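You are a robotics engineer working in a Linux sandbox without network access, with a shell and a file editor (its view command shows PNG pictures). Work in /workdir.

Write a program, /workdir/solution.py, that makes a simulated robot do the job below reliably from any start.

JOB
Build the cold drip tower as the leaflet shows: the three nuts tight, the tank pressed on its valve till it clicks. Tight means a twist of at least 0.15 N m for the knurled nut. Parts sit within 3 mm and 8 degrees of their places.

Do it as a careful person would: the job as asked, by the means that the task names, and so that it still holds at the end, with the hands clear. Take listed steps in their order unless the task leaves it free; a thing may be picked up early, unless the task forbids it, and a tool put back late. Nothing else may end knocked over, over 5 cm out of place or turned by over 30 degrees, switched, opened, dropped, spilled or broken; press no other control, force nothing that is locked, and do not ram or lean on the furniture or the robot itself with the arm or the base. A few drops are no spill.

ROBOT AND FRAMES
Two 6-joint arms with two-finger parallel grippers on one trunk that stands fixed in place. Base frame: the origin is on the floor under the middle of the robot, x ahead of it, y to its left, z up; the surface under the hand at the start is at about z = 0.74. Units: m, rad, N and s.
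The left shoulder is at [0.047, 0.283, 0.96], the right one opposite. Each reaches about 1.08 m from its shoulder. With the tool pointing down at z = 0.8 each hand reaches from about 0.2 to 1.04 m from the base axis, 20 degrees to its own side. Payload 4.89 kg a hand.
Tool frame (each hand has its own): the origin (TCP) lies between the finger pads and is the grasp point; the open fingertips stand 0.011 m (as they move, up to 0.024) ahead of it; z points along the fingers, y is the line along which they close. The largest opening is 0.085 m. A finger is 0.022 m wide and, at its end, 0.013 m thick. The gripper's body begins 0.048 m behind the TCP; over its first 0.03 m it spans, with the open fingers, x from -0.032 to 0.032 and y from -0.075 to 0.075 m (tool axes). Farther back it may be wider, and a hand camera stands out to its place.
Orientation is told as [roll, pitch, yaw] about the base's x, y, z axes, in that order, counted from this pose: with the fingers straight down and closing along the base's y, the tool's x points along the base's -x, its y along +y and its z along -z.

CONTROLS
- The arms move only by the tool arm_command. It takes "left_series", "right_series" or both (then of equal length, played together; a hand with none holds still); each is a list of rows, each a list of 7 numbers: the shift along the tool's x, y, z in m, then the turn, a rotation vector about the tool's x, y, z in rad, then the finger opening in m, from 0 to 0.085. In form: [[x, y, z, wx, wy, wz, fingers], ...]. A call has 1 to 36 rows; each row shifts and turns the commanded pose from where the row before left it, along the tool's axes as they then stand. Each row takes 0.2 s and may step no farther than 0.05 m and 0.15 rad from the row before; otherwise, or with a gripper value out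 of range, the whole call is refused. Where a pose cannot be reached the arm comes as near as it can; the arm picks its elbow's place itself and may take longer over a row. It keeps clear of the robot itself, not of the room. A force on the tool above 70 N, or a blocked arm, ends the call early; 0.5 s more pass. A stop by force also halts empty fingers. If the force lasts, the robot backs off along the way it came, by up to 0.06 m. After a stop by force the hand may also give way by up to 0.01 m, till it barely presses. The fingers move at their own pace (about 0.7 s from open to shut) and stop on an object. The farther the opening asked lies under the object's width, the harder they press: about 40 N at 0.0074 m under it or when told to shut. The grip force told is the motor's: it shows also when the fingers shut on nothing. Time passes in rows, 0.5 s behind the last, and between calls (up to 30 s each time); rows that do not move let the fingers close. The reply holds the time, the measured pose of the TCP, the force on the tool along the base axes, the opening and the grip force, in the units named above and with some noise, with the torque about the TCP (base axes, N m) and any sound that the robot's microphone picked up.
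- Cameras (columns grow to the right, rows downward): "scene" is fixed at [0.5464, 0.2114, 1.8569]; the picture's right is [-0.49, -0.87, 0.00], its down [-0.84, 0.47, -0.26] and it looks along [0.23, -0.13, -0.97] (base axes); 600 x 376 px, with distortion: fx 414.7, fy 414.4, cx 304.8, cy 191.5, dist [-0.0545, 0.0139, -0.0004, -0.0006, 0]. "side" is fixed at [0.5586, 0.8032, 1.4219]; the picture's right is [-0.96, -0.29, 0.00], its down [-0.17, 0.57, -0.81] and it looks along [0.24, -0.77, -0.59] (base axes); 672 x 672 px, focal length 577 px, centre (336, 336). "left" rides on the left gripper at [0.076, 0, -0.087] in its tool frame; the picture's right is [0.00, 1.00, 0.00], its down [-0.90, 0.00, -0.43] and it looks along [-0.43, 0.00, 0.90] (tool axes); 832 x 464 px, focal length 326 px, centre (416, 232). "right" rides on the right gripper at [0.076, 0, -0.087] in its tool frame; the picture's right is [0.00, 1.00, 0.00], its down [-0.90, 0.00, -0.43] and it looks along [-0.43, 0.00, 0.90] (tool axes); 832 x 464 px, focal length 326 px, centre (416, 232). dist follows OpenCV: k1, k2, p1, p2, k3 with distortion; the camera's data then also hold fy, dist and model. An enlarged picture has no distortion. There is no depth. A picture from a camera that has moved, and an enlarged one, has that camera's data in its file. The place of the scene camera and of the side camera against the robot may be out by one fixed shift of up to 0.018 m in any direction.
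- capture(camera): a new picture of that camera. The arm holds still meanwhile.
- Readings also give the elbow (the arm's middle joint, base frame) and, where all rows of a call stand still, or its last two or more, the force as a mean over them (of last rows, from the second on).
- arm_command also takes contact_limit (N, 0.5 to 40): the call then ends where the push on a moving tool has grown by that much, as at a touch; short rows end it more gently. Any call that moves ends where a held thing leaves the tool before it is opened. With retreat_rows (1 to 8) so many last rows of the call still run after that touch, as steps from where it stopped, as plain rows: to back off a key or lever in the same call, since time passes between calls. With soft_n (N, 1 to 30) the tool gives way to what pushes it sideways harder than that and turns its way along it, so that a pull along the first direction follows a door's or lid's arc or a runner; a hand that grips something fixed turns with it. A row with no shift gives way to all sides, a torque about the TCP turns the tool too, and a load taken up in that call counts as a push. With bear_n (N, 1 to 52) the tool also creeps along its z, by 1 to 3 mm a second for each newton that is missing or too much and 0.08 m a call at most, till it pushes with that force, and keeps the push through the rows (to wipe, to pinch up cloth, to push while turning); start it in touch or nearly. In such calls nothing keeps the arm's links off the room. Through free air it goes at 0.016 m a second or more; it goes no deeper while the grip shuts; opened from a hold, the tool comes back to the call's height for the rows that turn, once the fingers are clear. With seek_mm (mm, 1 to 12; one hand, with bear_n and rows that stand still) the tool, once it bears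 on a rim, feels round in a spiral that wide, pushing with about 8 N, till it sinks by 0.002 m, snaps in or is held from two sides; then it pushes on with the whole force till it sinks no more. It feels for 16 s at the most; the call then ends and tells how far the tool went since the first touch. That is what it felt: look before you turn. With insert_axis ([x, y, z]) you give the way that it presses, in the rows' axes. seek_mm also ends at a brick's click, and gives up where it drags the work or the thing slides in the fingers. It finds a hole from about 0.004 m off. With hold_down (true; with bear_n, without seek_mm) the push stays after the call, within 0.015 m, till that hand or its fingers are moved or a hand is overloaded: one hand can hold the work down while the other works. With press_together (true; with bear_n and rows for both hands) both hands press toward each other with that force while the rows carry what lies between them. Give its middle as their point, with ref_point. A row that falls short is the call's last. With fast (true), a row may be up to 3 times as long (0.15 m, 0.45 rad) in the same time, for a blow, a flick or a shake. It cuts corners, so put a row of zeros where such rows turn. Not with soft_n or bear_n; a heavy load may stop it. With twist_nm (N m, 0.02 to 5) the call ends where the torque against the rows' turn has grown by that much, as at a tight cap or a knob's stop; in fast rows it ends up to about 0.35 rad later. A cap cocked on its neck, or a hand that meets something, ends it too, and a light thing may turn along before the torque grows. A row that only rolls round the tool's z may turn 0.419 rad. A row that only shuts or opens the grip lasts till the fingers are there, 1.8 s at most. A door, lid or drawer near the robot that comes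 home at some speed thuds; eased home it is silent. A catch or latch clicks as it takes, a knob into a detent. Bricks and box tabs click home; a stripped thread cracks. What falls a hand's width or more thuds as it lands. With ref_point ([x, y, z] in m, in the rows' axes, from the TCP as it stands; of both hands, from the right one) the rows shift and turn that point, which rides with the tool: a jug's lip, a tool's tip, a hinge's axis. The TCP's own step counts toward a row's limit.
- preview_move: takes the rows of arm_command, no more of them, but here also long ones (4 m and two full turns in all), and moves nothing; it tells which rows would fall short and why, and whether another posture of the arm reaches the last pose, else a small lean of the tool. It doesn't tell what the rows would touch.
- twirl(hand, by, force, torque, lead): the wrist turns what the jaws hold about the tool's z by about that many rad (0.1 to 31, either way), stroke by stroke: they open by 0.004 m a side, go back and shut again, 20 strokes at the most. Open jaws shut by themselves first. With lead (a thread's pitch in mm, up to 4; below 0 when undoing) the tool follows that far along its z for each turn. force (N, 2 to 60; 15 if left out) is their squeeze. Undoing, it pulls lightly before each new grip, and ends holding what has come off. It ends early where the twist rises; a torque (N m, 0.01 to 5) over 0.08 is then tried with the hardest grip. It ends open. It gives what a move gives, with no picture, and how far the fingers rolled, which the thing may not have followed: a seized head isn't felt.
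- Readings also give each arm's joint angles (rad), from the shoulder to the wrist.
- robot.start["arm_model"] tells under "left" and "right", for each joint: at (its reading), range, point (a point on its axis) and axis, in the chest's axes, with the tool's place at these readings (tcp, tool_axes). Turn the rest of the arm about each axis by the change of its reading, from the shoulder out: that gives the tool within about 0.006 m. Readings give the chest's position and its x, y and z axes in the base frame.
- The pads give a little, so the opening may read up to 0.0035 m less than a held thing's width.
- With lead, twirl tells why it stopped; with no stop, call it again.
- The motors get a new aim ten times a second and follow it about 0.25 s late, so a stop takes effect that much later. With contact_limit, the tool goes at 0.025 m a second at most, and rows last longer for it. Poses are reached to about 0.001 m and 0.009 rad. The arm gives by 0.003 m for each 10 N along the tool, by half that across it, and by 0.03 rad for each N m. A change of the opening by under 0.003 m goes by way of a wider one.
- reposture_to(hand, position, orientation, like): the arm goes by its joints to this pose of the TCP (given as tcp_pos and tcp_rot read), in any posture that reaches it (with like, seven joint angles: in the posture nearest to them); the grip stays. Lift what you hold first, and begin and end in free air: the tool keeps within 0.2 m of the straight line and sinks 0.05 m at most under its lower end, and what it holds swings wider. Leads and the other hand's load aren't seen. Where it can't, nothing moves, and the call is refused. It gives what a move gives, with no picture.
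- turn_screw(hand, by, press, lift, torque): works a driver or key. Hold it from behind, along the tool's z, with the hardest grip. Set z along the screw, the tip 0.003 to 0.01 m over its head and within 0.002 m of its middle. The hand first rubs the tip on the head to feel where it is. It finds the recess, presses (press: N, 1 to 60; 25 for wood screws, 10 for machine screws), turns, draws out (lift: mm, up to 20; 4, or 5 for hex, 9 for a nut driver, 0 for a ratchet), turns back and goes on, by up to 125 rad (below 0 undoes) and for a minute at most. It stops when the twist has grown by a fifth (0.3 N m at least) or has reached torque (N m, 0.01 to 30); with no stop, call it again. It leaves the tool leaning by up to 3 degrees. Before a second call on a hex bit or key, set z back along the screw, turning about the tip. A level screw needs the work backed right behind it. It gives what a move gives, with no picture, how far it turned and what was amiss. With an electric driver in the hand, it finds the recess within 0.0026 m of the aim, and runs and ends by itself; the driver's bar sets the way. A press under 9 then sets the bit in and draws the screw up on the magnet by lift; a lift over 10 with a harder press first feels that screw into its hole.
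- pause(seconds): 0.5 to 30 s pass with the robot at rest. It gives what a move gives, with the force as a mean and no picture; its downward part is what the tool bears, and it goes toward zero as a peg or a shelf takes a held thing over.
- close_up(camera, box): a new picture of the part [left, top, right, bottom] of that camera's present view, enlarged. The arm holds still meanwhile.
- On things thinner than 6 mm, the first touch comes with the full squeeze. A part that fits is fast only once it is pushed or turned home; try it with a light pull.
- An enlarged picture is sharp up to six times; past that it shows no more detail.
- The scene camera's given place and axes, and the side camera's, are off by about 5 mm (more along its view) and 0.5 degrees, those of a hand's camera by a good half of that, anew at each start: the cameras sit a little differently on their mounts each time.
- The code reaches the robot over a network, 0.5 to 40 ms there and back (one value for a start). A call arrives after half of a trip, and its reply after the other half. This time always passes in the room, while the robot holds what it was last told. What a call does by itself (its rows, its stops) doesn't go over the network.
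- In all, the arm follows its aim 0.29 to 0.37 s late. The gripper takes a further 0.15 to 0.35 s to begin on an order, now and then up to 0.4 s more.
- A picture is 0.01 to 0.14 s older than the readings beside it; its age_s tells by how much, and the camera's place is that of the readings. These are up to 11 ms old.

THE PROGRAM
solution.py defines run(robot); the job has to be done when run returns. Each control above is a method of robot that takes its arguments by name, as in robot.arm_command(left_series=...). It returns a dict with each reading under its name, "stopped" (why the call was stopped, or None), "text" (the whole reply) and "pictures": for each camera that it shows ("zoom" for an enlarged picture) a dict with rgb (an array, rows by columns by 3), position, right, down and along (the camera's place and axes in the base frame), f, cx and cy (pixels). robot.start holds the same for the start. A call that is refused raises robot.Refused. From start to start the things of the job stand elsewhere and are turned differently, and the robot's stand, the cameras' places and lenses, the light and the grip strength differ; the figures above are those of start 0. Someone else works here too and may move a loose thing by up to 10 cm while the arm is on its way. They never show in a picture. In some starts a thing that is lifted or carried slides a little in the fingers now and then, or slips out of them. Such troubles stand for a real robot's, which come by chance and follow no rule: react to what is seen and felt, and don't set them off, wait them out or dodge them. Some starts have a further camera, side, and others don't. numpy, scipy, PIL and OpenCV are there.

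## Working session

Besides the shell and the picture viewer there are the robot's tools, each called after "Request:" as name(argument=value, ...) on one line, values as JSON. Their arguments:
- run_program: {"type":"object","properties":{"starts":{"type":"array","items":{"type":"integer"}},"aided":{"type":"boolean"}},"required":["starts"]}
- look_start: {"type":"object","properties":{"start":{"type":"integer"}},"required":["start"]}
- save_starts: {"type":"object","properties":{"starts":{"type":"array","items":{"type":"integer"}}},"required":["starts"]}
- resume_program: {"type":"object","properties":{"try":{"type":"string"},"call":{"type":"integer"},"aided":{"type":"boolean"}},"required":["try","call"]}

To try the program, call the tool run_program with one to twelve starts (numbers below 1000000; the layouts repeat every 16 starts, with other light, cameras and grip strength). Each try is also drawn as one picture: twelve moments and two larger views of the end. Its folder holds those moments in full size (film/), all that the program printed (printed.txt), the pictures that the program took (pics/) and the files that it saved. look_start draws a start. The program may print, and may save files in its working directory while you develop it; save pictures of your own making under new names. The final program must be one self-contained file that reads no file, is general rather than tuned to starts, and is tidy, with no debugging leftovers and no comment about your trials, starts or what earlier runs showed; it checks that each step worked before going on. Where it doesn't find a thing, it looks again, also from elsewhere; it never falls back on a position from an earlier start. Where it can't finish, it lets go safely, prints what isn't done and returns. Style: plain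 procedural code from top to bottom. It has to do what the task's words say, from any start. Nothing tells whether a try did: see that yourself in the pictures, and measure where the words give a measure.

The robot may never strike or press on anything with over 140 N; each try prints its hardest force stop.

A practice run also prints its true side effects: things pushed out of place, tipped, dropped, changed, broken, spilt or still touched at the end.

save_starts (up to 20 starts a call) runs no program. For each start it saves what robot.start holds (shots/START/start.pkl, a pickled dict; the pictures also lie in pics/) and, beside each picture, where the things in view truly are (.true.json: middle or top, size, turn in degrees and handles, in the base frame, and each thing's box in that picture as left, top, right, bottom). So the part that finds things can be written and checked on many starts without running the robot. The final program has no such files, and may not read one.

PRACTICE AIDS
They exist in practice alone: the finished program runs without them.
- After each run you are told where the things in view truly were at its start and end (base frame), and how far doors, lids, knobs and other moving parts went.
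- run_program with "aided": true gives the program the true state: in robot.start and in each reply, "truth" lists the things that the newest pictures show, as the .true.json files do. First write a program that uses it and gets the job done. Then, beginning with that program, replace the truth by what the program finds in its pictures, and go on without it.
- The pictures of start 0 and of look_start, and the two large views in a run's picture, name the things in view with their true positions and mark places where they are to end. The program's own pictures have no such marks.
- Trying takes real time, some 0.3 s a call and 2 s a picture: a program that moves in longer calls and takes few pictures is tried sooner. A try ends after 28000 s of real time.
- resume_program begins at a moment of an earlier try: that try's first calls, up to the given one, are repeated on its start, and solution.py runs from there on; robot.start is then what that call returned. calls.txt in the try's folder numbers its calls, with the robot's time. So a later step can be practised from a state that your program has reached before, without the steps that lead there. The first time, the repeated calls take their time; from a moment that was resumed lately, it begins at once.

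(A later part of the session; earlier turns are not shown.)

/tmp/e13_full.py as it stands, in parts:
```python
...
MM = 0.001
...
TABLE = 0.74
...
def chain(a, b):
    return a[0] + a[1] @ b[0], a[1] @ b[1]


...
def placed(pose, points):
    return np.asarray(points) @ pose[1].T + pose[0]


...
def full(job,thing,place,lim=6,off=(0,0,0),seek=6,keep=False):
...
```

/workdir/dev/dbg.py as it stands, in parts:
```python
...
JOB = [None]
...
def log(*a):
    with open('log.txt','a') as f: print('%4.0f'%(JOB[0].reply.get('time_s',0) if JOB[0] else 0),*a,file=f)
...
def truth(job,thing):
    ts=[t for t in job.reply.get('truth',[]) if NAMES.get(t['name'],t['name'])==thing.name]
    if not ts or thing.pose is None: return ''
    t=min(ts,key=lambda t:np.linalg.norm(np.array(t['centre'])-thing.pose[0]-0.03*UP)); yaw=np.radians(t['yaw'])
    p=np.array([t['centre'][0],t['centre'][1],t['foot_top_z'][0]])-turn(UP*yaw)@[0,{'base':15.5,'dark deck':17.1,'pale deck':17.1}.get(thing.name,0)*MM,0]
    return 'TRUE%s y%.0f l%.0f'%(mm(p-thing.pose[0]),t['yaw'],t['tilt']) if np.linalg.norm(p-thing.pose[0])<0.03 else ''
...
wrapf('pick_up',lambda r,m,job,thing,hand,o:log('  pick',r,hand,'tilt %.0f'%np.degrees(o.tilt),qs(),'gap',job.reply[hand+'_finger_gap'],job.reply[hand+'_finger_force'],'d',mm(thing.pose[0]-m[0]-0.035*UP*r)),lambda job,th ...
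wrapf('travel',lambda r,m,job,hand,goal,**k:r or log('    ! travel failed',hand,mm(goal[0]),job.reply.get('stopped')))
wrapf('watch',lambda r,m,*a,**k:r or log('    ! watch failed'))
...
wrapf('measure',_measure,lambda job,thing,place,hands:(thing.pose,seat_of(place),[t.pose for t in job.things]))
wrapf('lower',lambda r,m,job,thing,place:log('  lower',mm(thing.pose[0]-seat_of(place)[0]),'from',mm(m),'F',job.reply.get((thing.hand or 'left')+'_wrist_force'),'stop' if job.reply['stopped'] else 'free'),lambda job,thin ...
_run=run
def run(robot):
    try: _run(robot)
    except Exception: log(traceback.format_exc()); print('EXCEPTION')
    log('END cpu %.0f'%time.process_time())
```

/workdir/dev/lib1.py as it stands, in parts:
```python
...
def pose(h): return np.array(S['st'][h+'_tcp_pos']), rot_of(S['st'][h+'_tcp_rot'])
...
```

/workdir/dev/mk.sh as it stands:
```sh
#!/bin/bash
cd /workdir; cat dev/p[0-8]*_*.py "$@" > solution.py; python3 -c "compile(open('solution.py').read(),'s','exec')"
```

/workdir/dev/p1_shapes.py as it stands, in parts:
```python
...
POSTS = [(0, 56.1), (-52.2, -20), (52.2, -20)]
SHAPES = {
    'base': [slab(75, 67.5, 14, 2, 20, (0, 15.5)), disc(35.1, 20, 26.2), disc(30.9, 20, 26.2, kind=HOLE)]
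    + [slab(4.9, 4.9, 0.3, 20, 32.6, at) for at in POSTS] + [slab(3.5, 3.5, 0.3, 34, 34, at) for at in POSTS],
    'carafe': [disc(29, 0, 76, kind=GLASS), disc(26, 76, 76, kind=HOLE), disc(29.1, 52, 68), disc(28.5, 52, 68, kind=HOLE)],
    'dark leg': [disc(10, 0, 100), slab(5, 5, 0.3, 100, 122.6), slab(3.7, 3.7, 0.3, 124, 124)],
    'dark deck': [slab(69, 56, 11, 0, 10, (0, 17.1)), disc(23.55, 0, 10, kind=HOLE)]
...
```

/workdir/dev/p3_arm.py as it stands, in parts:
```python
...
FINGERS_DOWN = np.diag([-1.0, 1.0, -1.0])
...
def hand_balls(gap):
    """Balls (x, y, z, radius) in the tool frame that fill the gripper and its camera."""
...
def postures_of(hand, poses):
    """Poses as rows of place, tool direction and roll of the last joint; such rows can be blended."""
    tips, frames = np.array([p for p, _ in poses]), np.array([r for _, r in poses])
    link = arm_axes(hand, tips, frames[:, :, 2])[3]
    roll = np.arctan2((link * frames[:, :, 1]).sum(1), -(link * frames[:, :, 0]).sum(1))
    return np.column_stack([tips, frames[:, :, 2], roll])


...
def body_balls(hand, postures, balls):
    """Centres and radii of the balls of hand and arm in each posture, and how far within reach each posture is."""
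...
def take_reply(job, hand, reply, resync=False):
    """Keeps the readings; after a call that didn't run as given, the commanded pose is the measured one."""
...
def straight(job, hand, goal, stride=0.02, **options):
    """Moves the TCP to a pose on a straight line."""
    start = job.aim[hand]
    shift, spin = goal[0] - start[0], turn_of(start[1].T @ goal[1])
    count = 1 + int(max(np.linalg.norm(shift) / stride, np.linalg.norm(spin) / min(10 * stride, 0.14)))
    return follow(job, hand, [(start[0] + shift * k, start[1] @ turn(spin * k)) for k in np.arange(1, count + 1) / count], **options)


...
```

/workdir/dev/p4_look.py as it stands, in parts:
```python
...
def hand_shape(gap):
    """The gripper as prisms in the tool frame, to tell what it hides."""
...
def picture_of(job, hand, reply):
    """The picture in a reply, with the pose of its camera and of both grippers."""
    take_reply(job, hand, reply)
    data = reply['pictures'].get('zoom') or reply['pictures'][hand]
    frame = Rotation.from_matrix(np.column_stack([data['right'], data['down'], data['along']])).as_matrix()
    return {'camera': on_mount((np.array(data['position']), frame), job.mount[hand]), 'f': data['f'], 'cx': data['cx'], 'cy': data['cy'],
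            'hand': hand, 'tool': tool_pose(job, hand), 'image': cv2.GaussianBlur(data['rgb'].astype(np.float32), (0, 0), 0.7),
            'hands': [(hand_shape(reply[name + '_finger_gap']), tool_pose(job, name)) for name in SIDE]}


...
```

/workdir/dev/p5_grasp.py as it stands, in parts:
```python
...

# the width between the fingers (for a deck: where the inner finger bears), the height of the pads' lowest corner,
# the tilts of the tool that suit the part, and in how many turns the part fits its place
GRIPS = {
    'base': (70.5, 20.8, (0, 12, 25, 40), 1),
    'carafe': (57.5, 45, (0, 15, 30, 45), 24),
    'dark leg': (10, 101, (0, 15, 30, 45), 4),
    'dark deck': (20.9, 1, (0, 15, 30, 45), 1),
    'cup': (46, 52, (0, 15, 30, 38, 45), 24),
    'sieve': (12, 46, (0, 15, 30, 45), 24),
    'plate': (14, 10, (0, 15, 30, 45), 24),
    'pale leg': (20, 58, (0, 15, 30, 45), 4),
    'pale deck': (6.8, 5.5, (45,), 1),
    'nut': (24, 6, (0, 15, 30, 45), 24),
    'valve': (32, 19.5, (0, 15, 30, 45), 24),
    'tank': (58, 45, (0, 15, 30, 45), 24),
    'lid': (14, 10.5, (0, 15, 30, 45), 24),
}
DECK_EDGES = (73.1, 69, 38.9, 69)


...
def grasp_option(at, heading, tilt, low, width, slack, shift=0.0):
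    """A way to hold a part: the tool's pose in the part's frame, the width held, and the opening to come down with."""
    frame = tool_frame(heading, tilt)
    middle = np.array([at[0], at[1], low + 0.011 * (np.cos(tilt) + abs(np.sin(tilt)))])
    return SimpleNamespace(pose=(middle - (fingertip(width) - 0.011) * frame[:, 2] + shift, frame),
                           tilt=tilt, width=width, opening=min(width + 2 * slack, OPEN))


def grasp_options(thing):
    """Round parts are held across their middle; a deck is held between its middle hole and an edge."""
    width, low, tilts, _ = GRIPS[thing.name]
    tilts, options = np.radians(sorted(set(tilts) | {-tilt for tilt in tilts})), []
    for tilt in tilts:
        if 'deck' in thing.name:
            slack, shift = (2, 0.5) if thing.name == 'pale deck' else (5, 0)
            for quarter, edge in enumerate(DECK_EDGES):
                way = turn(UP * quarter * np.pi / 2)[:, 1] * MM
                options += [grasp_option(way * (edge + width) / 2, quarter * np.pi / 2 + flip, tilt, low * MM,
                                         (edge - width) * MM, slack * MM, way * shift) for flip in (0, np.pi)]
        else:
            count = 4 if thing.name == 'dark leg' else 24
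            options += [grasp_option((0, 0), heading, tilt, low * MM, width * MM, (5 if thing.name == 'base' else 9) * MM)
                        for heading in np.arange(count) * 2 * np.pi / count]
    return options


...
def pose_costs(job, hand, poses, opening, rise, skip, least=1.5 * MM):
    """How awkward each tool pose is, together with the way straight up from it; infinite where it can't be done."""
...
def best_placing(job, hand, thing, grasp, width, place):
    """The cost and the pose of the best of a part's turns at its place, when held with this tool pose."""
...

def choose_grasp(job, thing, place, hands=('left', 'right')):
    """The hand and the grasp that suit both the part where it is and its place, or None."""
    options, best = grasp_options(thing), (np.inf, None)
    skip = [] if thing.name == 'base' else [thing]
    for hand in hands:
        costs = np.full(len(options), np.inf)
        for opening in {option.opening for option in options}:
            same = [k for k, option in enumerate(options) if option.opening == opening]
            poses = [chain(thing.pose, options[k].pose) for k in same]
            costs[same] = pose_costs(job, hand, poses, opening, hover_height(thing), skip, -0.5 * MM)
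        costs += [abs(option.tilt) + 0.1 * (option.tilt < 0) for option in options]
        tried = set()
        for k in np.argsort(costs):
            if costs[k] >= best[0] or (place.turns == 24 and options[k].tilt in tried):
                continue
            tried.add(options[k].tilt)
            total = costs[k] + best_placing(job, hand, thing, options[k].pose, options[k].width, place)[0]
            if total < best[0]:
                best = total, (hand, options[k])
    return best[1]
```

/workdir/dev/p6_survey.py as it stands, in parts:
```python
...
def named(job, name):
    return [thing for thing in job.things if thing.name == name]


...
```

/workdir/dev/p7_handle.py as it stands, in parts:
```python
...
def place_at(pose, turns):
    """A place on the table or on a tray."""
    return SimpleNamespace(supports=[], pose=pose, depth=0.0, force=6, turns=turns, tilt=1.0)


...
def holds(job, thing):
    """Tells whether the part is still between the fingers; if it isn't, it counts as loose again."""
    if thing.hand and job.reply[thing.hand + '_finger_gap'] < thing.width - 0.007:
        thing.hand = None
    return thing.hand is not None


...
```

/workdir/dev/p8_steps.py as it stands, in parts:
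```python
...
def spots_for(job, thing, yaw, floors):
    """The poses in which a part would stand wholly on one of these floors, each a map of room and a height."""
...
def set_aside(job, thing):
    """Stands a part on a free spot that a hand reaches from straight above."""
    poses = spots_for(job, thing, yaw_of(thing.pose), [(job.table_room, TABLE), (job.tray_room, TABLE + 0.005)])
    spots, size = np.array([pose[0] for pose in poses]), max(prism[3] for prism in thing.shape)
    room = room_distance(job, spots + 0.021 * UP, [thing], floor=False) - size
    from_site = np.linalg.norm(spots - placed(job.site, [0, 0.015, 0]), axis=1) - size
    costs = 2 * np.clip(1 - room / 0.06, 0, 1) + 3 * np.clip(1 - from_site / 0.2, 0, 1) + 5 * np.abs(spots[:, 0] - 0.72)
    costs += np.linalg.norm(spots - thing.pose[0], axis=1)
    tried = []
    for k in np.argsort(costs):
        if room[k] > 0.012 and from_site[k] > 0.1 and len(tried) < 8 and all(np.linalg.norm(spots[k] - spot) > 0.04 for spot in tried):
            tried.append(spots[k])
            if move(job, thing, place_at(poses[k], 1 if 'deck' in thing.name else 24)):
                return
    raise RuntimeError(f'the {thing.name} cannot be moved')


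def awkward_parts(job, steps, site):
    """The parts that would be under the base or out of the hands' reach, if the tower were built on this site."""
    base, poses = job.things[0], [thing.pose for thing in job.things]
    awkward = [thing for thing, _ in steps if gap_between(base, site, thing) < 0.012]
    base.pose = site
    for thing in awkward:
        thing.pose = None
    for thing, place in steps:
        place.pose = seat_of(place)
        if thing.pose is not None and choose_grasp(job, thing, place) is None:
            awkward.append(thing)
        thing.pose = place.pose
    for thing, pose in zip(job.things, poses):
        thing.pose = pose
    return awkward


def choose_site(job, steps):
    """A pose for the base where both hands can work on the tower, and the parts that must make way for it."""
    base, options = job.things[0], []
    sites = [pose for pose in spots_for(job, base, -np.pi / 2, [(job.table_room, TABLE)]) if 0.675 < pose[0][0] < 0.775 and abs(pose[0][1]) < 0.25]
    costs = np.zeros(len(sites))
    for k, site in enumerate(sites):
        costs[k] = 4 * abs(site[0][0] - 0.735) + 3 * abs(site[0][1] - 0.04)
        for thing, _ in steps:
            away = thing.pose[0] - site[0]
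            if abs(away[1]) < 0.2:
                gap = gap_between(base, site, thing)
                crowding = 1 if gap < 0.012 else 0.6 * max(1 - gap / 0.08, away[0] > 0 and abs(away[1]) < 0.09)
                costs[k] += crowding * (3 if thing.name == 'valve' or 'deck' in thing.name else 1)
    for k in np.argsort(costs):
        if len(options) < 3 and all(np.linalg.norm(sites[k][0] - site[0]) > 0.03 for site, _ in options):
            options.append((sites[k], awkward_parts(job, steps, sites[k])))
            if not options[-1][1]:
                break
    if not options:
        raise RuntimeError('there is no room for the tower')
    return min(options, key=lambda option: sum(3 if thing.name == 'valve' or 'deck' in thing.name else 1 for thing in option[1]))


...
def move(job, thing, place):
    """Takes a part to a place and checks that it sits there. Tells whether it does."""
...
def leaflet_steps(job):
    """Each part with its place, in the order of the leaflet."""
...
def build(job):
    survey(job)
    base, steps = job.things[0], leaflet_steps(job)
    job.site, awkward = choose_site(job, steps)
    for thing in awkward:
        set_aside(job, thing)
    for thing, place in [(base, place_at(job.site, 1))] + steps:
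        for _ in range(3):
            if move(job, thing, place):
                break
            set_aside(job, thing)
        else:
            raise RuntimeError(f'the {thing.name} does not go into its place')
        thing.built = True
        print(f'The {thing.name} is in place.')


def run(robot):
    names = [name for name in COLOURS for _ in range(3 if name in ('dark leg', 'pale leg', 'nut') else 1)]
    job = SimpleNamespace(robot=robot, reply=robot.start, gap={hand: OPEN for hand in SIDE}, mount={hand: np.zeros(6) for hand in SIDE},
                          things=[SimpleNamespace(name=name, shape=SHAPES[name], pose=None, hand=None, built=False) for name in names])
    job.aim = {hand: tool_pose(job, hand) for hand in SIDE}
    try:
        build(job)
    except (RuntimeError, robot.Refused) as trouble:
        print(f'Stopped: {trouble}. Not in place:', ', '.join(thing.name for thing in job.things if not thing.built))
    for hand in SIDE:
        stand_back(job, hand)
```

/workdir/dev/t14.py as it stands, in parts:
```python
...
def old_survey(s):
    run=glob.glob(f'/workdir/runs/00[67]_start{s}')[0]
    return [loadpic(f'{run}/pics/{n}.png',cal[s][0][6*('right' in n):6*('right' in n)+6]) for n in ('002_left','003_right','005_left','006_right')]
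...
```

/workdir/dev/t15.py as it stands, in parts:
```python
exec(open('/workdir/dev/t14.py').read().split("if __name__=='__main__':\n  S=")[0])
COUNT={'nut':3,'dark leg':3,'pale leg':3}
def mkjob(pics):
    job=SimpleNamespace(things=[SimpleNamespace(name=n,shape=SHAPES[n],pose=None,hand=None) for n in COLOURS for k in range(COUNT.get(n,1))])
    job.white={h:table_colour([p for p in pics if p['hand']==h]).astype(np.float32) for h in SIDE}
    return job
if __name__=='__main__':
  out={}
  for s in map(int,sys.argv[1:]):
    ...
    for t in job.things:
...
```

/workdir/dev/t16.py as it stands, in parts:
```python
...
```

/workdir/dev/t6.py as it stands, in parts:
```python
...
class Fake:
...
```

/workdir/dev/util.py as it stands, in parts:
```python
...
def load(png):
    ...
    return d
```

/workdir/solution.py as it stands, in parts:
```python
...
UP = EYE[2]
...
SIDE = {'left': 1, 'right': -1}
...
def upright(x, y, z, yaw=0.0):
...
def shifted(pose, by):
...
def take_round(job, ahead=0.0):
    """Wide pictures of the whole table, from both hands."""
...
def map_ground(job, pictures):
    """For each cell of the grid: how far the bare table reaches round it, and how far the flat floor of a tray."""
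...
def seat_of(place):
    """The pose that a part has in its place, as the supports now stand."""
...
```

Request:
run_program(starts=[27,19,23,25], aided=true)

```text
start 27: the program ran to its end; ended at 4 s after 3 calls; force stops 0; side effects: none; picture: runs/020_start27/film.png
truly, at the start (base frame, m): tower base middle [0.768, 0.075, 0.757], turned 6.0 degrees; dark leg middle [0.928, -0.085, 0.807], turned -90.0 degrees; pale leg middle [0.866, -0.085, 0.798], turned -90.0 degrees; dark leg middle [0.928, -0.165, 0.807], turned -90.0 degrees; pale leg middle [0.866, -0.165, 0.798], turned -90.0 degrees; dark leg middle [0.928, -0.245, 0.807], turned -90.0 degrees; pale leg middle [0.866, -0.245, 0.798], turned -90.0 degrees; dark deck middle [0.875, 0.43, 0.766], turned -90.0 degrees; pale deck middle [0.725, 0.43, 0.766], turned -90.0 degrees; coffee carafe middle [0.785, -0.253, 0.783], turned -90.0 degrees; filter cup middle [0.695, -0.246, 0.778], turned -171.0 degrees; filter sieve middle [0.797, -0.09, 0.772], turned 26.0 degrees; shower plate middle [0.757, 0.236, 0.751], turned 178.0 degrees; drip valve middle [0.904, -0.304, 0.761], turned -50.0 degrees; tank lid middle [0.707, -0.351, 0.751], turned -23.0 degrees; knurled nut middle [0.728, 0.308, 0.753], turned 47.0 degrees
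truly, at the end (base frame, m): tower base middle [0.768, 0.075, 0.757], turned 6.0 degrees; dark leg middle [0.928, -0.085, 0.807], turned -90.0 degrees; pale leg middle [0.866, -0.085, 0.798], turned -90.0 degrees; dark leg middle [0.928, -0.165, 0.807], turned -90.0 degrees; pale leg middle [0.866, -0.165, 0.798], turned -90.0 degrees; dark leg middle [0.928, -0.245, 0.807], turned -90.0 degrees; pale leg middle [0.866, -0.245, 0.798], turned -90.0 degrees; dark deck middle [0.875, 0.43, 0.766], turned -90.0 degrees; pale deck middle [0.725, 0.43, 0.766], turned -90.0 degrees; coffee carafe middle [0.785, -0.253, 0.783], turned -90.0 degrees; filter cup middle [0.695, -0.246, 0.778], turned -171.0 degrees; filter sieve middle [0.797, -0.09, 0.772], turned 26.0 degrees; shower plate middle [0.757, 0.236, 0.751], turned 178.0 degrees; drip valve middle [0.904, -0.304, 0.761], turned -50.0 degrees; tank lid middle [0.707, -0.351, 0.751], turned -23.0 degrees; knurled nut middle [0.728, 0.308, 0.753], turned 47.0 degrees
EXCEPTION

start 19: the program ran to its end; ended at 4 s after 3 calls; force stops 0; side effects: none; picture: runs/020_start19/film.png
truly, at the start (base frame, m): tower base middle [0.842, 0.006, 0.757], turned 160.0 degrees; dark leg middle [0.928, -0.185, 0.807], turned -90.0 degrees; pale leg middle [0.866, -0.185, 0.798], turned -90.0 degrees; dark leg middle [0.928, -0.265, 0.807], turned -90.0 degrees; pale leg middle [0.866, -0.265, 0.798], turned -90.0 degrees; dark leg middle [0.928, -0.345, 0.807], turned -90.0 degrees; pale leg middle [0.866, -0.345, 0.798], turned -90.0 degrees; dark deck middle [0.875, 0.33, 0.766], turned -90.0 degrees; pale deck middle [0.725, 0.33, 0.766], turned -90.0 degrees; coffee carafe middle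 [0.774, -0.285, 0.783], turned 19.0 degrees; filter cup middle [1.032, -0.421, 0.773], turned 152.0 degrees; filter sieve middle [0.788, -0.505, 0.767], turned 34.0 degrees; shower plate middle [0.738, 0.207, 0.756], turned 127.0 degrees; drip valve middle [0.682, -0.006, 0.761], turned -151.0 degrees; tank lid middle [0.641, -0.429, 0.751], turned -149.0 degrees; knurled nut middle [0.798, 0.142, 0.748], turned -89.0 degrees
truly, at the end (base frame, m): tower base middle [0.842, 0.006, 0.757], turned 160.0 degrees; dark leg middle [0.928, -0.185, 0.807], turned -90.0 degrees; pale leg middle [0.866, -0.185, 0.798], turned -90.0 degrees; dark leg middle [0.928, -0.265, 0.807], turned -90.0 degrees; pale leg middle [0.866, -0.265, 0.798], turned -90.0 degrees; dark leg middle [0.928, -0.345, 0.807], turned -90.0 degrees; pale leg middle [0.866, -0.345, 0.798], turned -90.0 degrees; dark deck middle [0.875, 0.33, 0.766], turned -90.0 degrees; pale deck middle [0.725, 0.33, 0.766], turned -90.0 degrees; coffee carafe middle [0.774, -0.285, 0.783], turned 19.0 degrees; filter cup middle [1.032, -0.421, 0.773], turned 152.0 degrees; filter sieve middle [0.788, -0.505, 0.767], turned 34.0 degrees; shower plate middle [0.738, 0.207, 0.756], turned 127.0 degrees; drip valve middle [0.682, -0.006, 0.761], turned -151.0 degrees; tank lid middle [0.641, -0.429, 0.751], turned -149.0 degrees; knurled nut middle [0.798, 0.142, 0.748], turned -89.0 degrees
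EXCEPTION

start 23: the program ran to its end; ended at 5 s after 3 calls; force stops 0; side effects: none; picture: runs/020_start23/film.png
truly, at the start (base frame, m): tower base middle [0.79, 0.099, 0.757], turned -110.0 degrees; dark leg middle [0.928, -0.085, 0.807], turned -90.0 degrees; pale leg middle [0.866, -0.085, 0.798], turned -90.0 degrees; dark leg middle [0.928, -0.165, 0.807], turned -90.0 degrees; pale leg middle [0.866, -0.165, 0.798], turned -90.0 degrees; dark leg middle [0.928, -0.245, 0.807], turned -90.0 degrees; pale leg middle [0.866, -0.245, 0.798], turned -90.0 degrees; dark deck middle [0.88, 0.437, 0.766], turned -88.0 degrees; pale deck middle [0.731, 0.433, 0.766], turned -88.0 degrees; coffee carafe middle [0.69, -0.155, 0.783], turned -69.0 degrees; filter cup middle [0.964, 0.026, 0.773], turned -50.0 degrees; filter sieve middle [0.792, -0.188, 0.772], turned 3.0 degrees; shower plate middle [0.786, 0.245, 0.751], turned 161.0 degrees; drip valve middle [0.672, -0.266, 0.766], turned -5.0 degrees; tank lid middle [0.892, -0.394, 0.751], turned -111.0 degrees; knurled nut middle [0.966, 0.239, 0.748], turned 171.0 degrees
truly, at the end (base frame, m): tower base middle [0.79, 0.099, 0.757], turned -110.0 degrees; dark leg middle [0.928, -0.085, 0.807], turned -90.0 degrees; pale leg middle [0.866, -0.085, 0.798], turned -90.0 degrees; dark leg middle [0.928, -0.165, 0.807], turned -90.0 degrees; pale leg middle [0.866, -0.165, 0.798], turned -90.0 degrees; dark leg middle [0.928, -0.245, 0.807], turned -90.0 degrees; pale leg middle [0.866, -0.245, 0.798], turned -90.0 degrees; dark deck middle [0.88, 0.437, 0.766], turned -88.0 degrees; pale deck middle [0.731, 0.433, 0.766], turned -88.0 degrees; coffee carafe middle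 [0.69, -0.155, 0.783], turned -69.0 degrees; filter cup middle [0.964, 0.026, 0.773], turned -50.0 degrees; filter sieve middle [0.792, -0.188, 0.772], turned 3.0 degrees; shower plate middle [0.786, 0.245, 0.751], turned 161.0 degrees; drip valve middle [0.672, -0.266, 0.766], turned -5.0 degrees; tank lid middle [0.892, -0.394, 0.751], turned -111.0 degrees; knurled nut middle [0.966, 0.239, 0.748], turned 171.0 degrees
EXCEPTION

start 25: the program ran to its end; ended at 5 s after 3 calls; force stops 0; side effects: none; picture: runs/020_start25/film.png
truly, at the start (base frame, m): tower base middle [0.811, 0.015, 0.757], turned -90.0 degrees; dark leg middle [0.928, -0.185, 0.807], turned -90.0 degrees; pale leg middle [0.866, -0.185, 0.798], turned -90.0 degrees; dark leg middle [0.928, -0.265, 0.807], turned -90.0 degrees; pale leg middle [0.866, -0.265, 0.798], turned -90.0 degrees; dark leg middle [0.928, -0.345, 0.807], turned -90.0 degrees; pale leg middle [0.866, -0.345, 0.798], turned -90.0 degrees; dark deck middle [0.859, 0.343, 0.766], turned -90.0 degrees; pale deck middle [0.709, 0.343, 0.766], turned -90.0 degrees; coffee carafe middle [1.071, -0.241, 0.778], turned 30.0 degrees; filter cup middle [0.959, 0.001, 0.773], turned -106.0 degrees; filter sieve middle [0.862, -0.108, 0.767], turned 126.0 degrees; shower plate middle [0.823, 0.134, 0.751], turned -96.0 degrees; drip valve middle [1.001, -0.441, 0.761], turned -141.0 degrees; tank lid middle [0.674, -0.041, 0.751], turned -129.0 degrees; knurled nut middle [0.723, 0.139, 0.748], turned -15.0 degrees
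truly, at the end (base frame, m): tower base middle [0.811, 0.015, 0.757], turned -90.0 degrees; dark leg middle [0.928, -0.185, 0.807], turned -90.0 degrees; pale leg middle [0.866, -0.185, 0.798], turned -90.0 degrees; dark leg middle [0.928, -0.265, 0.807], turned -90.0 degrees; pale leg middle [0.866, -0.265, 0.798], turned -90.0 degrees; dark leg middle [0.928, -0.345, 0.807], turned -90.0 degrees; pale leg middle [0.866, -0.345, 0.798], turned -90.0 degrees; dark deck middle [0.859, 0.343, 0.766], turned -90.0 degrees; pale deck middle [0.709, 0.343, 0.766], turned -90.0 degrees; coffee carafe middle [1.071, -0.241, 0.778], turned 30.0 degrees; filter cup middle [0.959, 0.001, 0.773], turned -106.0 degrees; filter sieve middle [0.862, -0.108, 0.767], turned 126.0 degrees; shower plate middle [0.823, 0.134, 0.751], turned -96.0 degrees; drip valve middle [1.001, -0.441, 0.761], turned -141.0 degrees; tank lid middle [0.674, -0.041, 0.751], turned -129.0 degrees; knurled nut middle [0.723, 0.139, 0.748], turned -15.0 degrees
EXCEPTION
```

```bash
cd /workdir; tail -12 runs/020_start27/log.txt
```

```text
    take_reply(job, hand, reply)
    ~~~~~~~~~~^^^^^^^^^^^^^^^^^^
  File "solution.py", line 1364, in g
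    r=f(*a,**k); after(r,m,*a,**k); return r
  File "solution.py", line 513, in take_reply
    now = tool_pose(job, hand)
  File "solution.py", line 507, in tool_pose
    return np.array(job.reply[hand + '_tcp_pos']), Rotation.from_euler('xyz', job.reply[hand + '_tcp_rot']).as_matrix() @ FINGERS_DOWN
                    ~~~~~~~~~^^^^^^^^^^^^^^^^^^^
KeyError: 'left_tcp_pos'

   0 END cpu 1
```

```bash
cd /workdir; python3 - <<'E'
s=open('/workdir/dev/p4_look.py').read()
s=s.replace("    take_reply(job, hand, reply)\n","").replace("hand_shape(reply[name","hand_shape(job.reply[name")
open('/workdir/dev/p4_look.py','w').write(s)
s=open('/workdir/dev/p3_arm.py').read().replace("reply.get('stopped')","reply['stopped']"); open('/workdir/dev/p3_arm.py','w').write(s)
s=open('/workdir/dev/dbg.py').read()
s=s.replace("job.reply.get('truth',[])","TRUTH")
s=s.replace("PICS=[]\n","PICS=[]\nTRUTH=[]\nDIS=[]\ndef _pic(r,m,job,hand,reply):\n    TRUTH[:]=reply.get('truth',[])\nwrapf('picture_of',_pic)\n")
open('/workdir/dev/dbg.py','w').write(s)
E
dev/mk.sh dev/dbg.py dev/x1.py; wc -l solution.py
cat > dev/t17.py <<'E'
# dry run with the survey replaced by stored poses and all fits succeeding
import sys,os,json,glob,pickle
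s=int(sys.argv[1]); os.makedirs('/tmp/f_start%d'%s,exist_ok=True); os.chdir('/tmp/f_start%d'%s); open('log.txt','w')
src=open('/workdir/dev/t6.py').read().split('for v in')[0]; exec(src)
V=pickle.load(open(sys.argv[2],'rb')) if len(sys.argv)>2 else None
def survey(job):
    JOB[0]=job
    pics=take_round(job)
    for t,(k,q) in zip(job.things,V['things']): t.pose=q
    job.table_room,job.tray_room=V['table_room'],V['tray_room']
def fit(pictures,shape,pose,*a,**k): return SimpleNamespace(pose=pose,quality=0.9,marks=[])
_ac=Fake.arm_command
def ac(s,**k):
    job=JOB[0]
    for h in SIDE:
        rows=k.get(h+'_series')
        if rows and 'contact_limit' in k and STOP[0] is not None: k[h+'_series']=[list(np.array(STOP[0])/36)+[0,0,0,rows[0][6]]]*36
    r=_ac(s,**k)
    for h in SIDE:
        if k.get(h+'_series') and WID[0] and WID[0][0]==h and r[h+'_finger_gap']<WID[0][1]: r[h+'_finger_gap']=WID[0][1]-0.002
    return r
STOP=[None];WID=[None];Fake.arm_command=ac
_pu=pick_up
def pick_up(job,thing,hand,o): WID[0]=(hand,o.width); return _pu(job,thing,hand,o)
def lower(job,thing,place): straight(job,thing.hand,shifted(job.aim[thing.hand],-UP*(thing.pose[0][2]-seat_of(place)[0][2]))); return 0
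_lg=let_go
def let_go(job,thing): WID[0]=None; _lg(job,thing)
def press_home(job,t): return True
def tighten(job,t): return True
run(Fake()); os.system("grep -v 'meas[0-9]\\|lower\\|=> True' log.txt | cut -c1-110")
E
python3 - <<'E'
exec(open('/workdir/dev/t15.py').read().split("if __name__=='__main__':\n  out={}\n  for s in map")[0])
for s in (7,):
    pics=old_survey(s); job=mkjob(pics)
    for t,(k,q) in zip(job.things,pickle.load(open(f'/tmp/found{s}.pkl','rb'))):
        t.pose=upright(*q[0],-np.pi/2) if 'leg' in k else q
    map_ground(job,pics); pickle.dump(dict(things=[(t.name,t.pose) for t in job.things],table_room=job.table_room,tray_room=job.tray_room),open('/tmp/sv7.pkl','wb'))
E
python3 dev/t17.py 7 /tmp/sv7.pkl | tail -60
```

```text
1417 solution.py
  29 SITE [736.0 56.0 740.0] y-90.0 l0.0 ['nut', 'tank'] cpu 10
  29 == MOVE nut [966.5 239.4 741.0] y-0.0 l2.5 to [724.0 -340.0 740.0] y-0.0 l0.0
  41   pick True left tilt 30 n90 gap 0.022 0.0 d [0.0 -0.0 -0.0]
  53 == MOVE tank [1092.6 -156.5 741.9] y-0.0 l1.5 to [688.0 -436.0 740.0] y-0.0 l0.0
  53   => False tank [1092.6 -156.5 741.9] y-0.0 l1.5 seat [404.6 279.5 1.9]
  53 == MOVE tank [1092.6 -156.5 741.9] y-0.0 l1.5 to [652.0 -412.0 740.0] y-0.0 l0.0
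  53   => False tank [1092.6 -156.5 741.9] y-0.0 l1.5 seat [440.6 255.5 1.9]
  53 == MOVE tank [1092.6 -156.5 741.9] y-0.0 l1.5 to [808.0 -340.0 740.0] y-0.0 l0.0
  53   => False tank [1092.6 -156.5 741.9] y-0.0 l1.5 seat [284.6 183.5 1.9]
  53 == MOVE tank [1092.6 -156.5 741.9] y-0.0 l1.5 to [640.0 -364.0 740.0] y-0.0 l0.0
  53   => False tank [1092.6 -156.5 741.9] y-0.0 l1.5 seat [452.6 207.5 1.9]
  53 == MOVE tank [1092.6 -156.5 741.9] y-0.0 l1.5 to [892.0 236.0 740.0] y-0.0 l0.0
  53   => False tank [1092.6 -156.5 741.9] y-0.0 l1.5 seat [200.6 -392.5 1.9]
  53 == MOVE tank [1092.6 -156.5 741.9] y-0.0 l1.5 to [736.0 -232.0 745.0] y-0.0 l0.0
  53   => False tank [1092.6 -156.5 741.9] y-0.0 l1.5 seat [356.6 75.5 -3.1]
  53 == MOVE tank [1092.6 -156.5 741.9] y-0.0 l1.5 to [712.0 -400.0 740.0] y-0.0 l0.0
  53   => False tank [1092.6 -156.5 741.9] y-0.0 l1.5 seat [380.6 243.5 1.9]
  53 == MOVE tank [1092.6 -156.5 741.9] y-0.0 l1.5 to [808.0 -412.0 740.0] y-0.0 l0.0
  53   => False tank [1092.6 -156.5 741.9] y-0.0 l1.5 seat [284.6 255.5 1.9]
  57 END cpu 14
Stopped: the tank cannot be moved. Not in place: base, dark deck, pale deck, dark leg, dark leg, dark leg, pale leg, pale leg, pale leg, cup, carafe, tank, lid, valve, nut, nut, nut, plate, sieve
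```

```bash
cd /workdir; cat > /tmp/c.py <<'E'
exec(open('/workdir/dev/tools.py').read())
V=pickle.load(open('/tmp/sv7.pkl','rb'))
for site in ((0.68,0.03),(0.736,0.056),(0.772,0.05),(0.76,-0.05),(0.772,0.17)):
    job=SimpleNamespace(things=[SimpleNamespace(name=n,shape=SHAPES[n],pose=p,hand=None,built=False) for n,p in V['things']])
    steps=leaflet_steps(job)
    for t in job.things: t.pose=None
    job.things[0].pose=upright(*site,0.74,-np.pi/2); print(site); row=[]
    for t,pl in steps:
        pl.pose=seat_of(pl); o={}
        for h in SIDE:
            for op in grasp_options(t):
                k=(h,round(np.degrees(op.tilt)))
                if pl.turns>1 and k in o: continue
                o[k]=min(o.get(k,np.inf),best_placing(job,h,t,op.pose,op.width,pl)[0])
        row.append(t.name+':'+'/'.join(','.join(str(k[1]) for k in o if k[0]==h and np.isfinite(o[k]) and k[1]>=0) for h in SIDE)); t.pose=pl.pose
    print('  ',*row)
E
python3 /tmp/c.py | sed 's/0,15,30,45/all/g; s/0,15,30,38,45/all/g'
```

```text
(0.68, 0.03)
   carafe:all/all dark leg:all/all dark leg:all/all dark leg:all/all dark deck:all/all cup:all/all sieve:0/0 plate:all/all pale leg:all/all pale leg:all/all pale leg:all/all pale deck:45/45 nut:0/0 nut:0/0 nut:0/0 valve:15,30,45/15,30,45 tank:all/all lid:all/all
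(0.736, 0.056)
   carafe:all/all dark leg:all/all dark leg:all/all dark leg:all/all dark deck:all/all cup:all/all sieve:0/0 plate:all/all pale leg:all/15,30,45 pale leg:all/all pale leg:all/all pale deck:45/45 nut:0/ nut:0/0 nut:0/0 valve:15,30,45/15,30,45 tank:all/all lid:all/15,30,45
(0.772, 0.05)
   carafe:all/all dark leg:all/15,30,45 dark leg:all/all dark leg:all/all dark deck:all/all cup:all/all sieve:0/0 plate:all/all pale leg:all/15,30,45 pale leg:all/15,30,45 pale leg:all/all pale deck:45/45 nut:/ nut:0/ nut:0/0 valve:15,30,45/15,30,45 tank:all/15,30,45 lid:all/15,30,45
(0.76, -0.05)
   carafe:all/all dark leg:15,30,45/all dark leg:all/all dark leg:all/all dark deck:all/all cup:all/all sieve:0/0 plate:all/all pale leg:15,30,45/all pale leg:all/all pale leg:all/all pale deck:45/45 nut:/0 nut:0/0 nut:/0 valve:15,30,45/15,30,45 tank:15,30,45/all lid:15,30,45/all
(0.772, 0.17)
   carafe:all/15,30,45 dark leg:all/30,45 dark leg:all/30,45 dark leg:all/all dark deck:all/15,30,45 cup:all/15,30,38,45 sieve:0/ plate:all/15,30,45 pale leg:all/30,45 pale leg:all/30,45 pale leg:all/15,30,45 pale deck:45/45 nut:0/ nut:0/ nut:0/ valve:15,30,45/15,30,45 tank:all/30,45 lid:all/30,45
```

```bash
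cd /workdir; sed -i "s/'valve': (32, 19.5,/'valve': (32, 21.5,/" dev/p5_grasp.py; cat > /tmp/c.py <<'E'
exec(open('/workdir/dev/tools.py').read())
V=pickle.load(open('/tmp/sv7.pkl','rb'))
job=SimpleNamespace(things=[SimpleNamespace(name=n,shape=SHAPES[n],pose=p,hand=None,built=False) for n,p in V['things']])
t=named(job,'tank')[0]; job.things=[t]
for xy in ((1.093,-0.156),(1.124,-0.43),(1.115,-0.3),(1.1,0),(1.15,-0.1)):
  t.pose=upright(*xy,0.74); out=[]
  for tilt in (30,45,55,60,70):
    os_=[grasp_option((0,0),hd,np.radians(tilt),0.045,0.058,0.009) for hd in np.radians(np.arange(-90,91,15))]
    P=[chain(t.pose,o.pose) for o in os_]
    sp=np.min([body_balls('right',postures_of('right',[shifted(p,UP*z) for p in P]),hand_balls(0.076))[2] for z in (0,0.05)],0)
    out.append((tilt,round(sp.max()*1000),int(np.isfinite(pose_costs(job,'right',P,0.076,0.05,[t],-0.0005)).sum())))
  print(xy,out)
E
python3 /tmp/c.py
```

```text
(1.093, -0.156) [(30, -44, 0), (45, -7, 0), (55, 4, 1), (60, 5, 1), (70, 0, 0)]
(1.124, -0.43) [(30, -41, 0), (45, -4, 0), (55, 6, 1), (60, 8, 2), (70, 2, 0)]
(1.115, -0.3) [(30, -40, 0), (45, -3, 0), (55, 8, 2), (60, 9, 2), (70, 2, 0)]
(1.1, 0) [(30, -100, 0), (45, -63, 0), (55, -52, 0), (60, -51, 0), (70, -57, 0)]
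(1.15, -0.1) [(30, -114, 0), (45, -77, 0), (55, -66, 0), (60, -65, 0), (70, -70, 0)]
```

```bash
cd /workdir; python3 - <<'E'
s=open('/workdir/dev/p5_grasp.py').read()
a=s.index("# the width between"); b=s.index("DECK_EDGES =")
s=s[:a]+'''# the width between the fingers (for a deck: where the inner finger bears), the height of the pads' lowest corner,
# and the tilts of the tool that suit the part
TILTS = (0, 15, 30, 45, 57)
GRIPS = {
    'base': (70.5, 20.8, (0, 12, 25, 40)),
    'carafe': (57.5, 48, TILTS),
    'dark leg': (10, 101, TILTS),
    'dark deck': (20.9, 1, TILTS),
    'cup': (46, 46, TILTS),
    'sieve': (12, 46, TILTS),
    'plate': (14, 10, TILTS),
    'pale leg': (20, 58, TILTS),
    'pale deck': (6.8, 5.5, (45,)),
    'nut': (24, 6, TILTS),
    'valve': (32, 21.5, TILTS),
    'tank': (58, 48, TILTS),
    'lid': (14, 10.5, TILTS),
}
'''+s[b:]
s=s.replace("width, low, tilts, _ = GRIPS","width, low, tilts = GRIPS")
s=s.replace('''def choose_grasp(job, thing, place, hands=('left', 'right')):
    """The hand and the grasp that suit both the part where it is and its place, or None."""''','''def choose_grasp(job, thing, place=None):
    """The hand and the grasp that suit both the part where it is and its place, or None."""''')
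s=s.replace("    for hand in hands:\n        costs = np.full(len(options)","    for hand in SIDE:\n        costs = np.full(len(options)")
s=s.replace('''            if costs[k] >= best[0] or (place.turns == 24 and options[k].tilt in tried):
                continue
            tried.add(options[k].tilt)
            total = costs[k] + best_placing(job, hand, thing, options[k].pose, options[k].width, place)[0]
''','''            if costs[k] >= best[0] or (place and place.turns == 24 and options[k].tilt in tried):
                continue
            tried.add(options[k].tilt)
            total = costs[k] + (best_placing(job, hand, thing, options[k].pose, options[k].width, place)[0] if place else 0)
''')
open('/workdir/dev/p5_grasp.py','w').write(s)
s=open('/workdir/dev/p8_steps.py').read()
s=s.replace('''        place.pose = seat_of(place)
        if thing.pose is not None and choose_grasp(job, thing, place) is None:
            awkward.append(thing)
        thing.pose = place.pose
''','''        if thing.pose is not None and choose_grasp(job, thing) is None:
            awkward.append(thing)
        thing.pose = seat_of(place)
''')
s=s.replace('''    """Stands a part on a free spot that a hand reaches from straight above."""
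''','''    """Stands a part on a free spot that a hand reaches from straight above. Tells whether it did."""
    if not holds(job, thing) and choose_grasp(job, thing) is None:
        return False
''')
s=s.replace('''                return
    raise RuntimeError(f'the {thing.name} cannot be moved')''','''                return True
    return False''')
s=s.replace('''    for thing in awkward:
        set_aside(job, thing)
    for thing, place in [(base, place_at(job.site, 1))] + steps:
        for _ in range(3):
            if move(job, thing, place):
                break
            set_aside(job, thing)
        else:
            raise RuntimeError(f'the {thing.name} does not go into its place')
''','''    for thing, place in [(base, place_at(job.site, 1))] + steps:
        awkward = [other for other in awkward if other is not thing and not set_aside(job, other)]
        for attempt in range(3):
            if move(job, thing, place):
                break
            if attempt == 2 or not set_aside(job, thing):
                raise RuntimeError(f'the {thing.name} does not go into its place')
''')
s=s.replace('''    sites = [pose for pose in spots_for(job, base, -np.pi / 2, [(job.table_room, TABLE)]) if 0.675 < pose[0][0] < 0.775 and abs(pose[0][1]) < 0.25]
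''','''    sites = [pose for pose in spots_for(job, base, -np.pi / 2, [(job.table_room, TABLE)])
             if pose[0][0] > 0.675 and abs(pose[0][1]) < 0.25 and nut_reach(pose) > 0.012]
''')
s=s.replace('''def choose_site(''','''def nut_reach(site):
    """The reach to spare for a hand that comes straight down on the farthest nut of a tower on this site."""
    over = [(placed(site, np.array([*POSTS[0], 290]) * MM), FINGERS_DOWN)]
    return max(body_balls(hand, postures_of(hand, over), np.zeros((1, 4)))[2][0] for hand in SIDE)


def choose_site(''')
open('/workdir/dev/p8_steps.py','w').write(s)
E
(python3 dev/t16.py 0 1 2 3 4 5 6 7 > /tmp/o1 2>&1 &  python3 dev/t16.py 8 9 11 12 13 14 15 > /tmp/o2 2>&1; wait); cat /tmp/o1 /tmp/o2; dev/mk.sh dev/dbg.py dev/x1.py; python3 dev/t17.py 7 /tmp/sv7.pkl | grep -v "pick True" | cut -c1-100 | tail -32
```

```text
0 [748.  44. 740.] [('sieve', 695, -1), ('nut', 704, 61), ('cup', 1045, -65)] 7s
1 [784. 116. 740.] [('plate', 803, 190)] 7s
2 [760.  68. 740.] [('plate', 683, 87), ('cup', 1099, -274)] 6s
3 [724. -52. 740.] [('valve', 683, -5)] 7s
4 [784. 116. 740.] [('tank', 1090, -116)] 6s
5 [760.  80. 740.] [] 3s
6 [772.  92. 740.] [] 3s
7 [736.  56. 740.] [] 3s
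8 [736. 176. 740.] [('plate', 676, 207)] 8s
9 [736. -16. 740.] [('lid', 673, -41)] 7s
11 [736.  56. 740.] [] 4s
12 [760.  68. 740.] [] 7s
13 [688. -16. 740.] [('lid', 1115, -305)] 5s
14 [748. -40. 740.] [('carafe', 673, -64)] 8s
15 [760.  80. 740.] [('nut', 721, 21)] 7s
 300 == MOVE pale leg [867.7 -164.4 746.2] y-90.0 l0.0 to [716.0 108.2 870.0] y-90.0 l0.0
 328 == MOVE pale leg [868.1 -244.8 745.7] y-90.0 l0.0 to [716.0 3.8 870.0] y-90.0 l0.0
 357 == MOVE pale deck [714.7 433.3 761.4] y-88.3 l1.3 to [736.0 56.0 955.0] y-90.0 l0.0
 387 == MOVE nut [966.5 239.4 741.0] y-0.0 l2.5 to [792.1 56.0 965.0] y-90.0 l0.0
 387   => False nut [966.5 239.4 741.0] y-0.0 l2.5 seat [174.4 183.4 -224.0]
 387 == MOVE nut [966.5 239.4 741.0] y-0.0 l2.5 to [724.0 308.0 745.0] y-0.0 l0.0
 410 == MOVE nut [724.0 308.0 745.0] y-0.0 l0.0 to [792.1 56.0 965.0] y-90.0 l0.0
 434 == MOVE nut [666.5 179.8 739.6] y0.0 l0.9 to [716.0 108.2 965.0] y-90.0 l0.0
 461 == MOVE nut [670.7 233.1 739.5] y0.0 l0.5 to [716.0 3.8 965.0] y-90.0 l0.0
 488 == MOVE valve [674.4 -266.0 741.3] y0.0 l0.8 to [736.0 56.0 944.6] y-90.0 l0.0
 516 == MOVE tank [1092.6 -156.5 741.9] y-0.0 l1.5 to [736.0 56.0 976.4] y30.0 l0.0
 546 == MOVE lid [893.3 -393.4 740.4] y0.0 l0.6 to [736.0 56.0 1047.1] y15.0 l0.0
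 580 END cpu 36
The base is in place.
The carafe is in place.
The dark leg is in place.
The dark leg is in place.
The dark leg is in place.
The dark deck is in place.
The cup is in place.
The sieve is in place.
The plate is in place.
The pale leg is in place.
The pale leg is in place.
The pale leg is in place.
The pale deck is in place.
The nut is in place.
The nut is in place.
The nut is in place.
The valve is in place.
The tank is in place.
The lid is in place.
```

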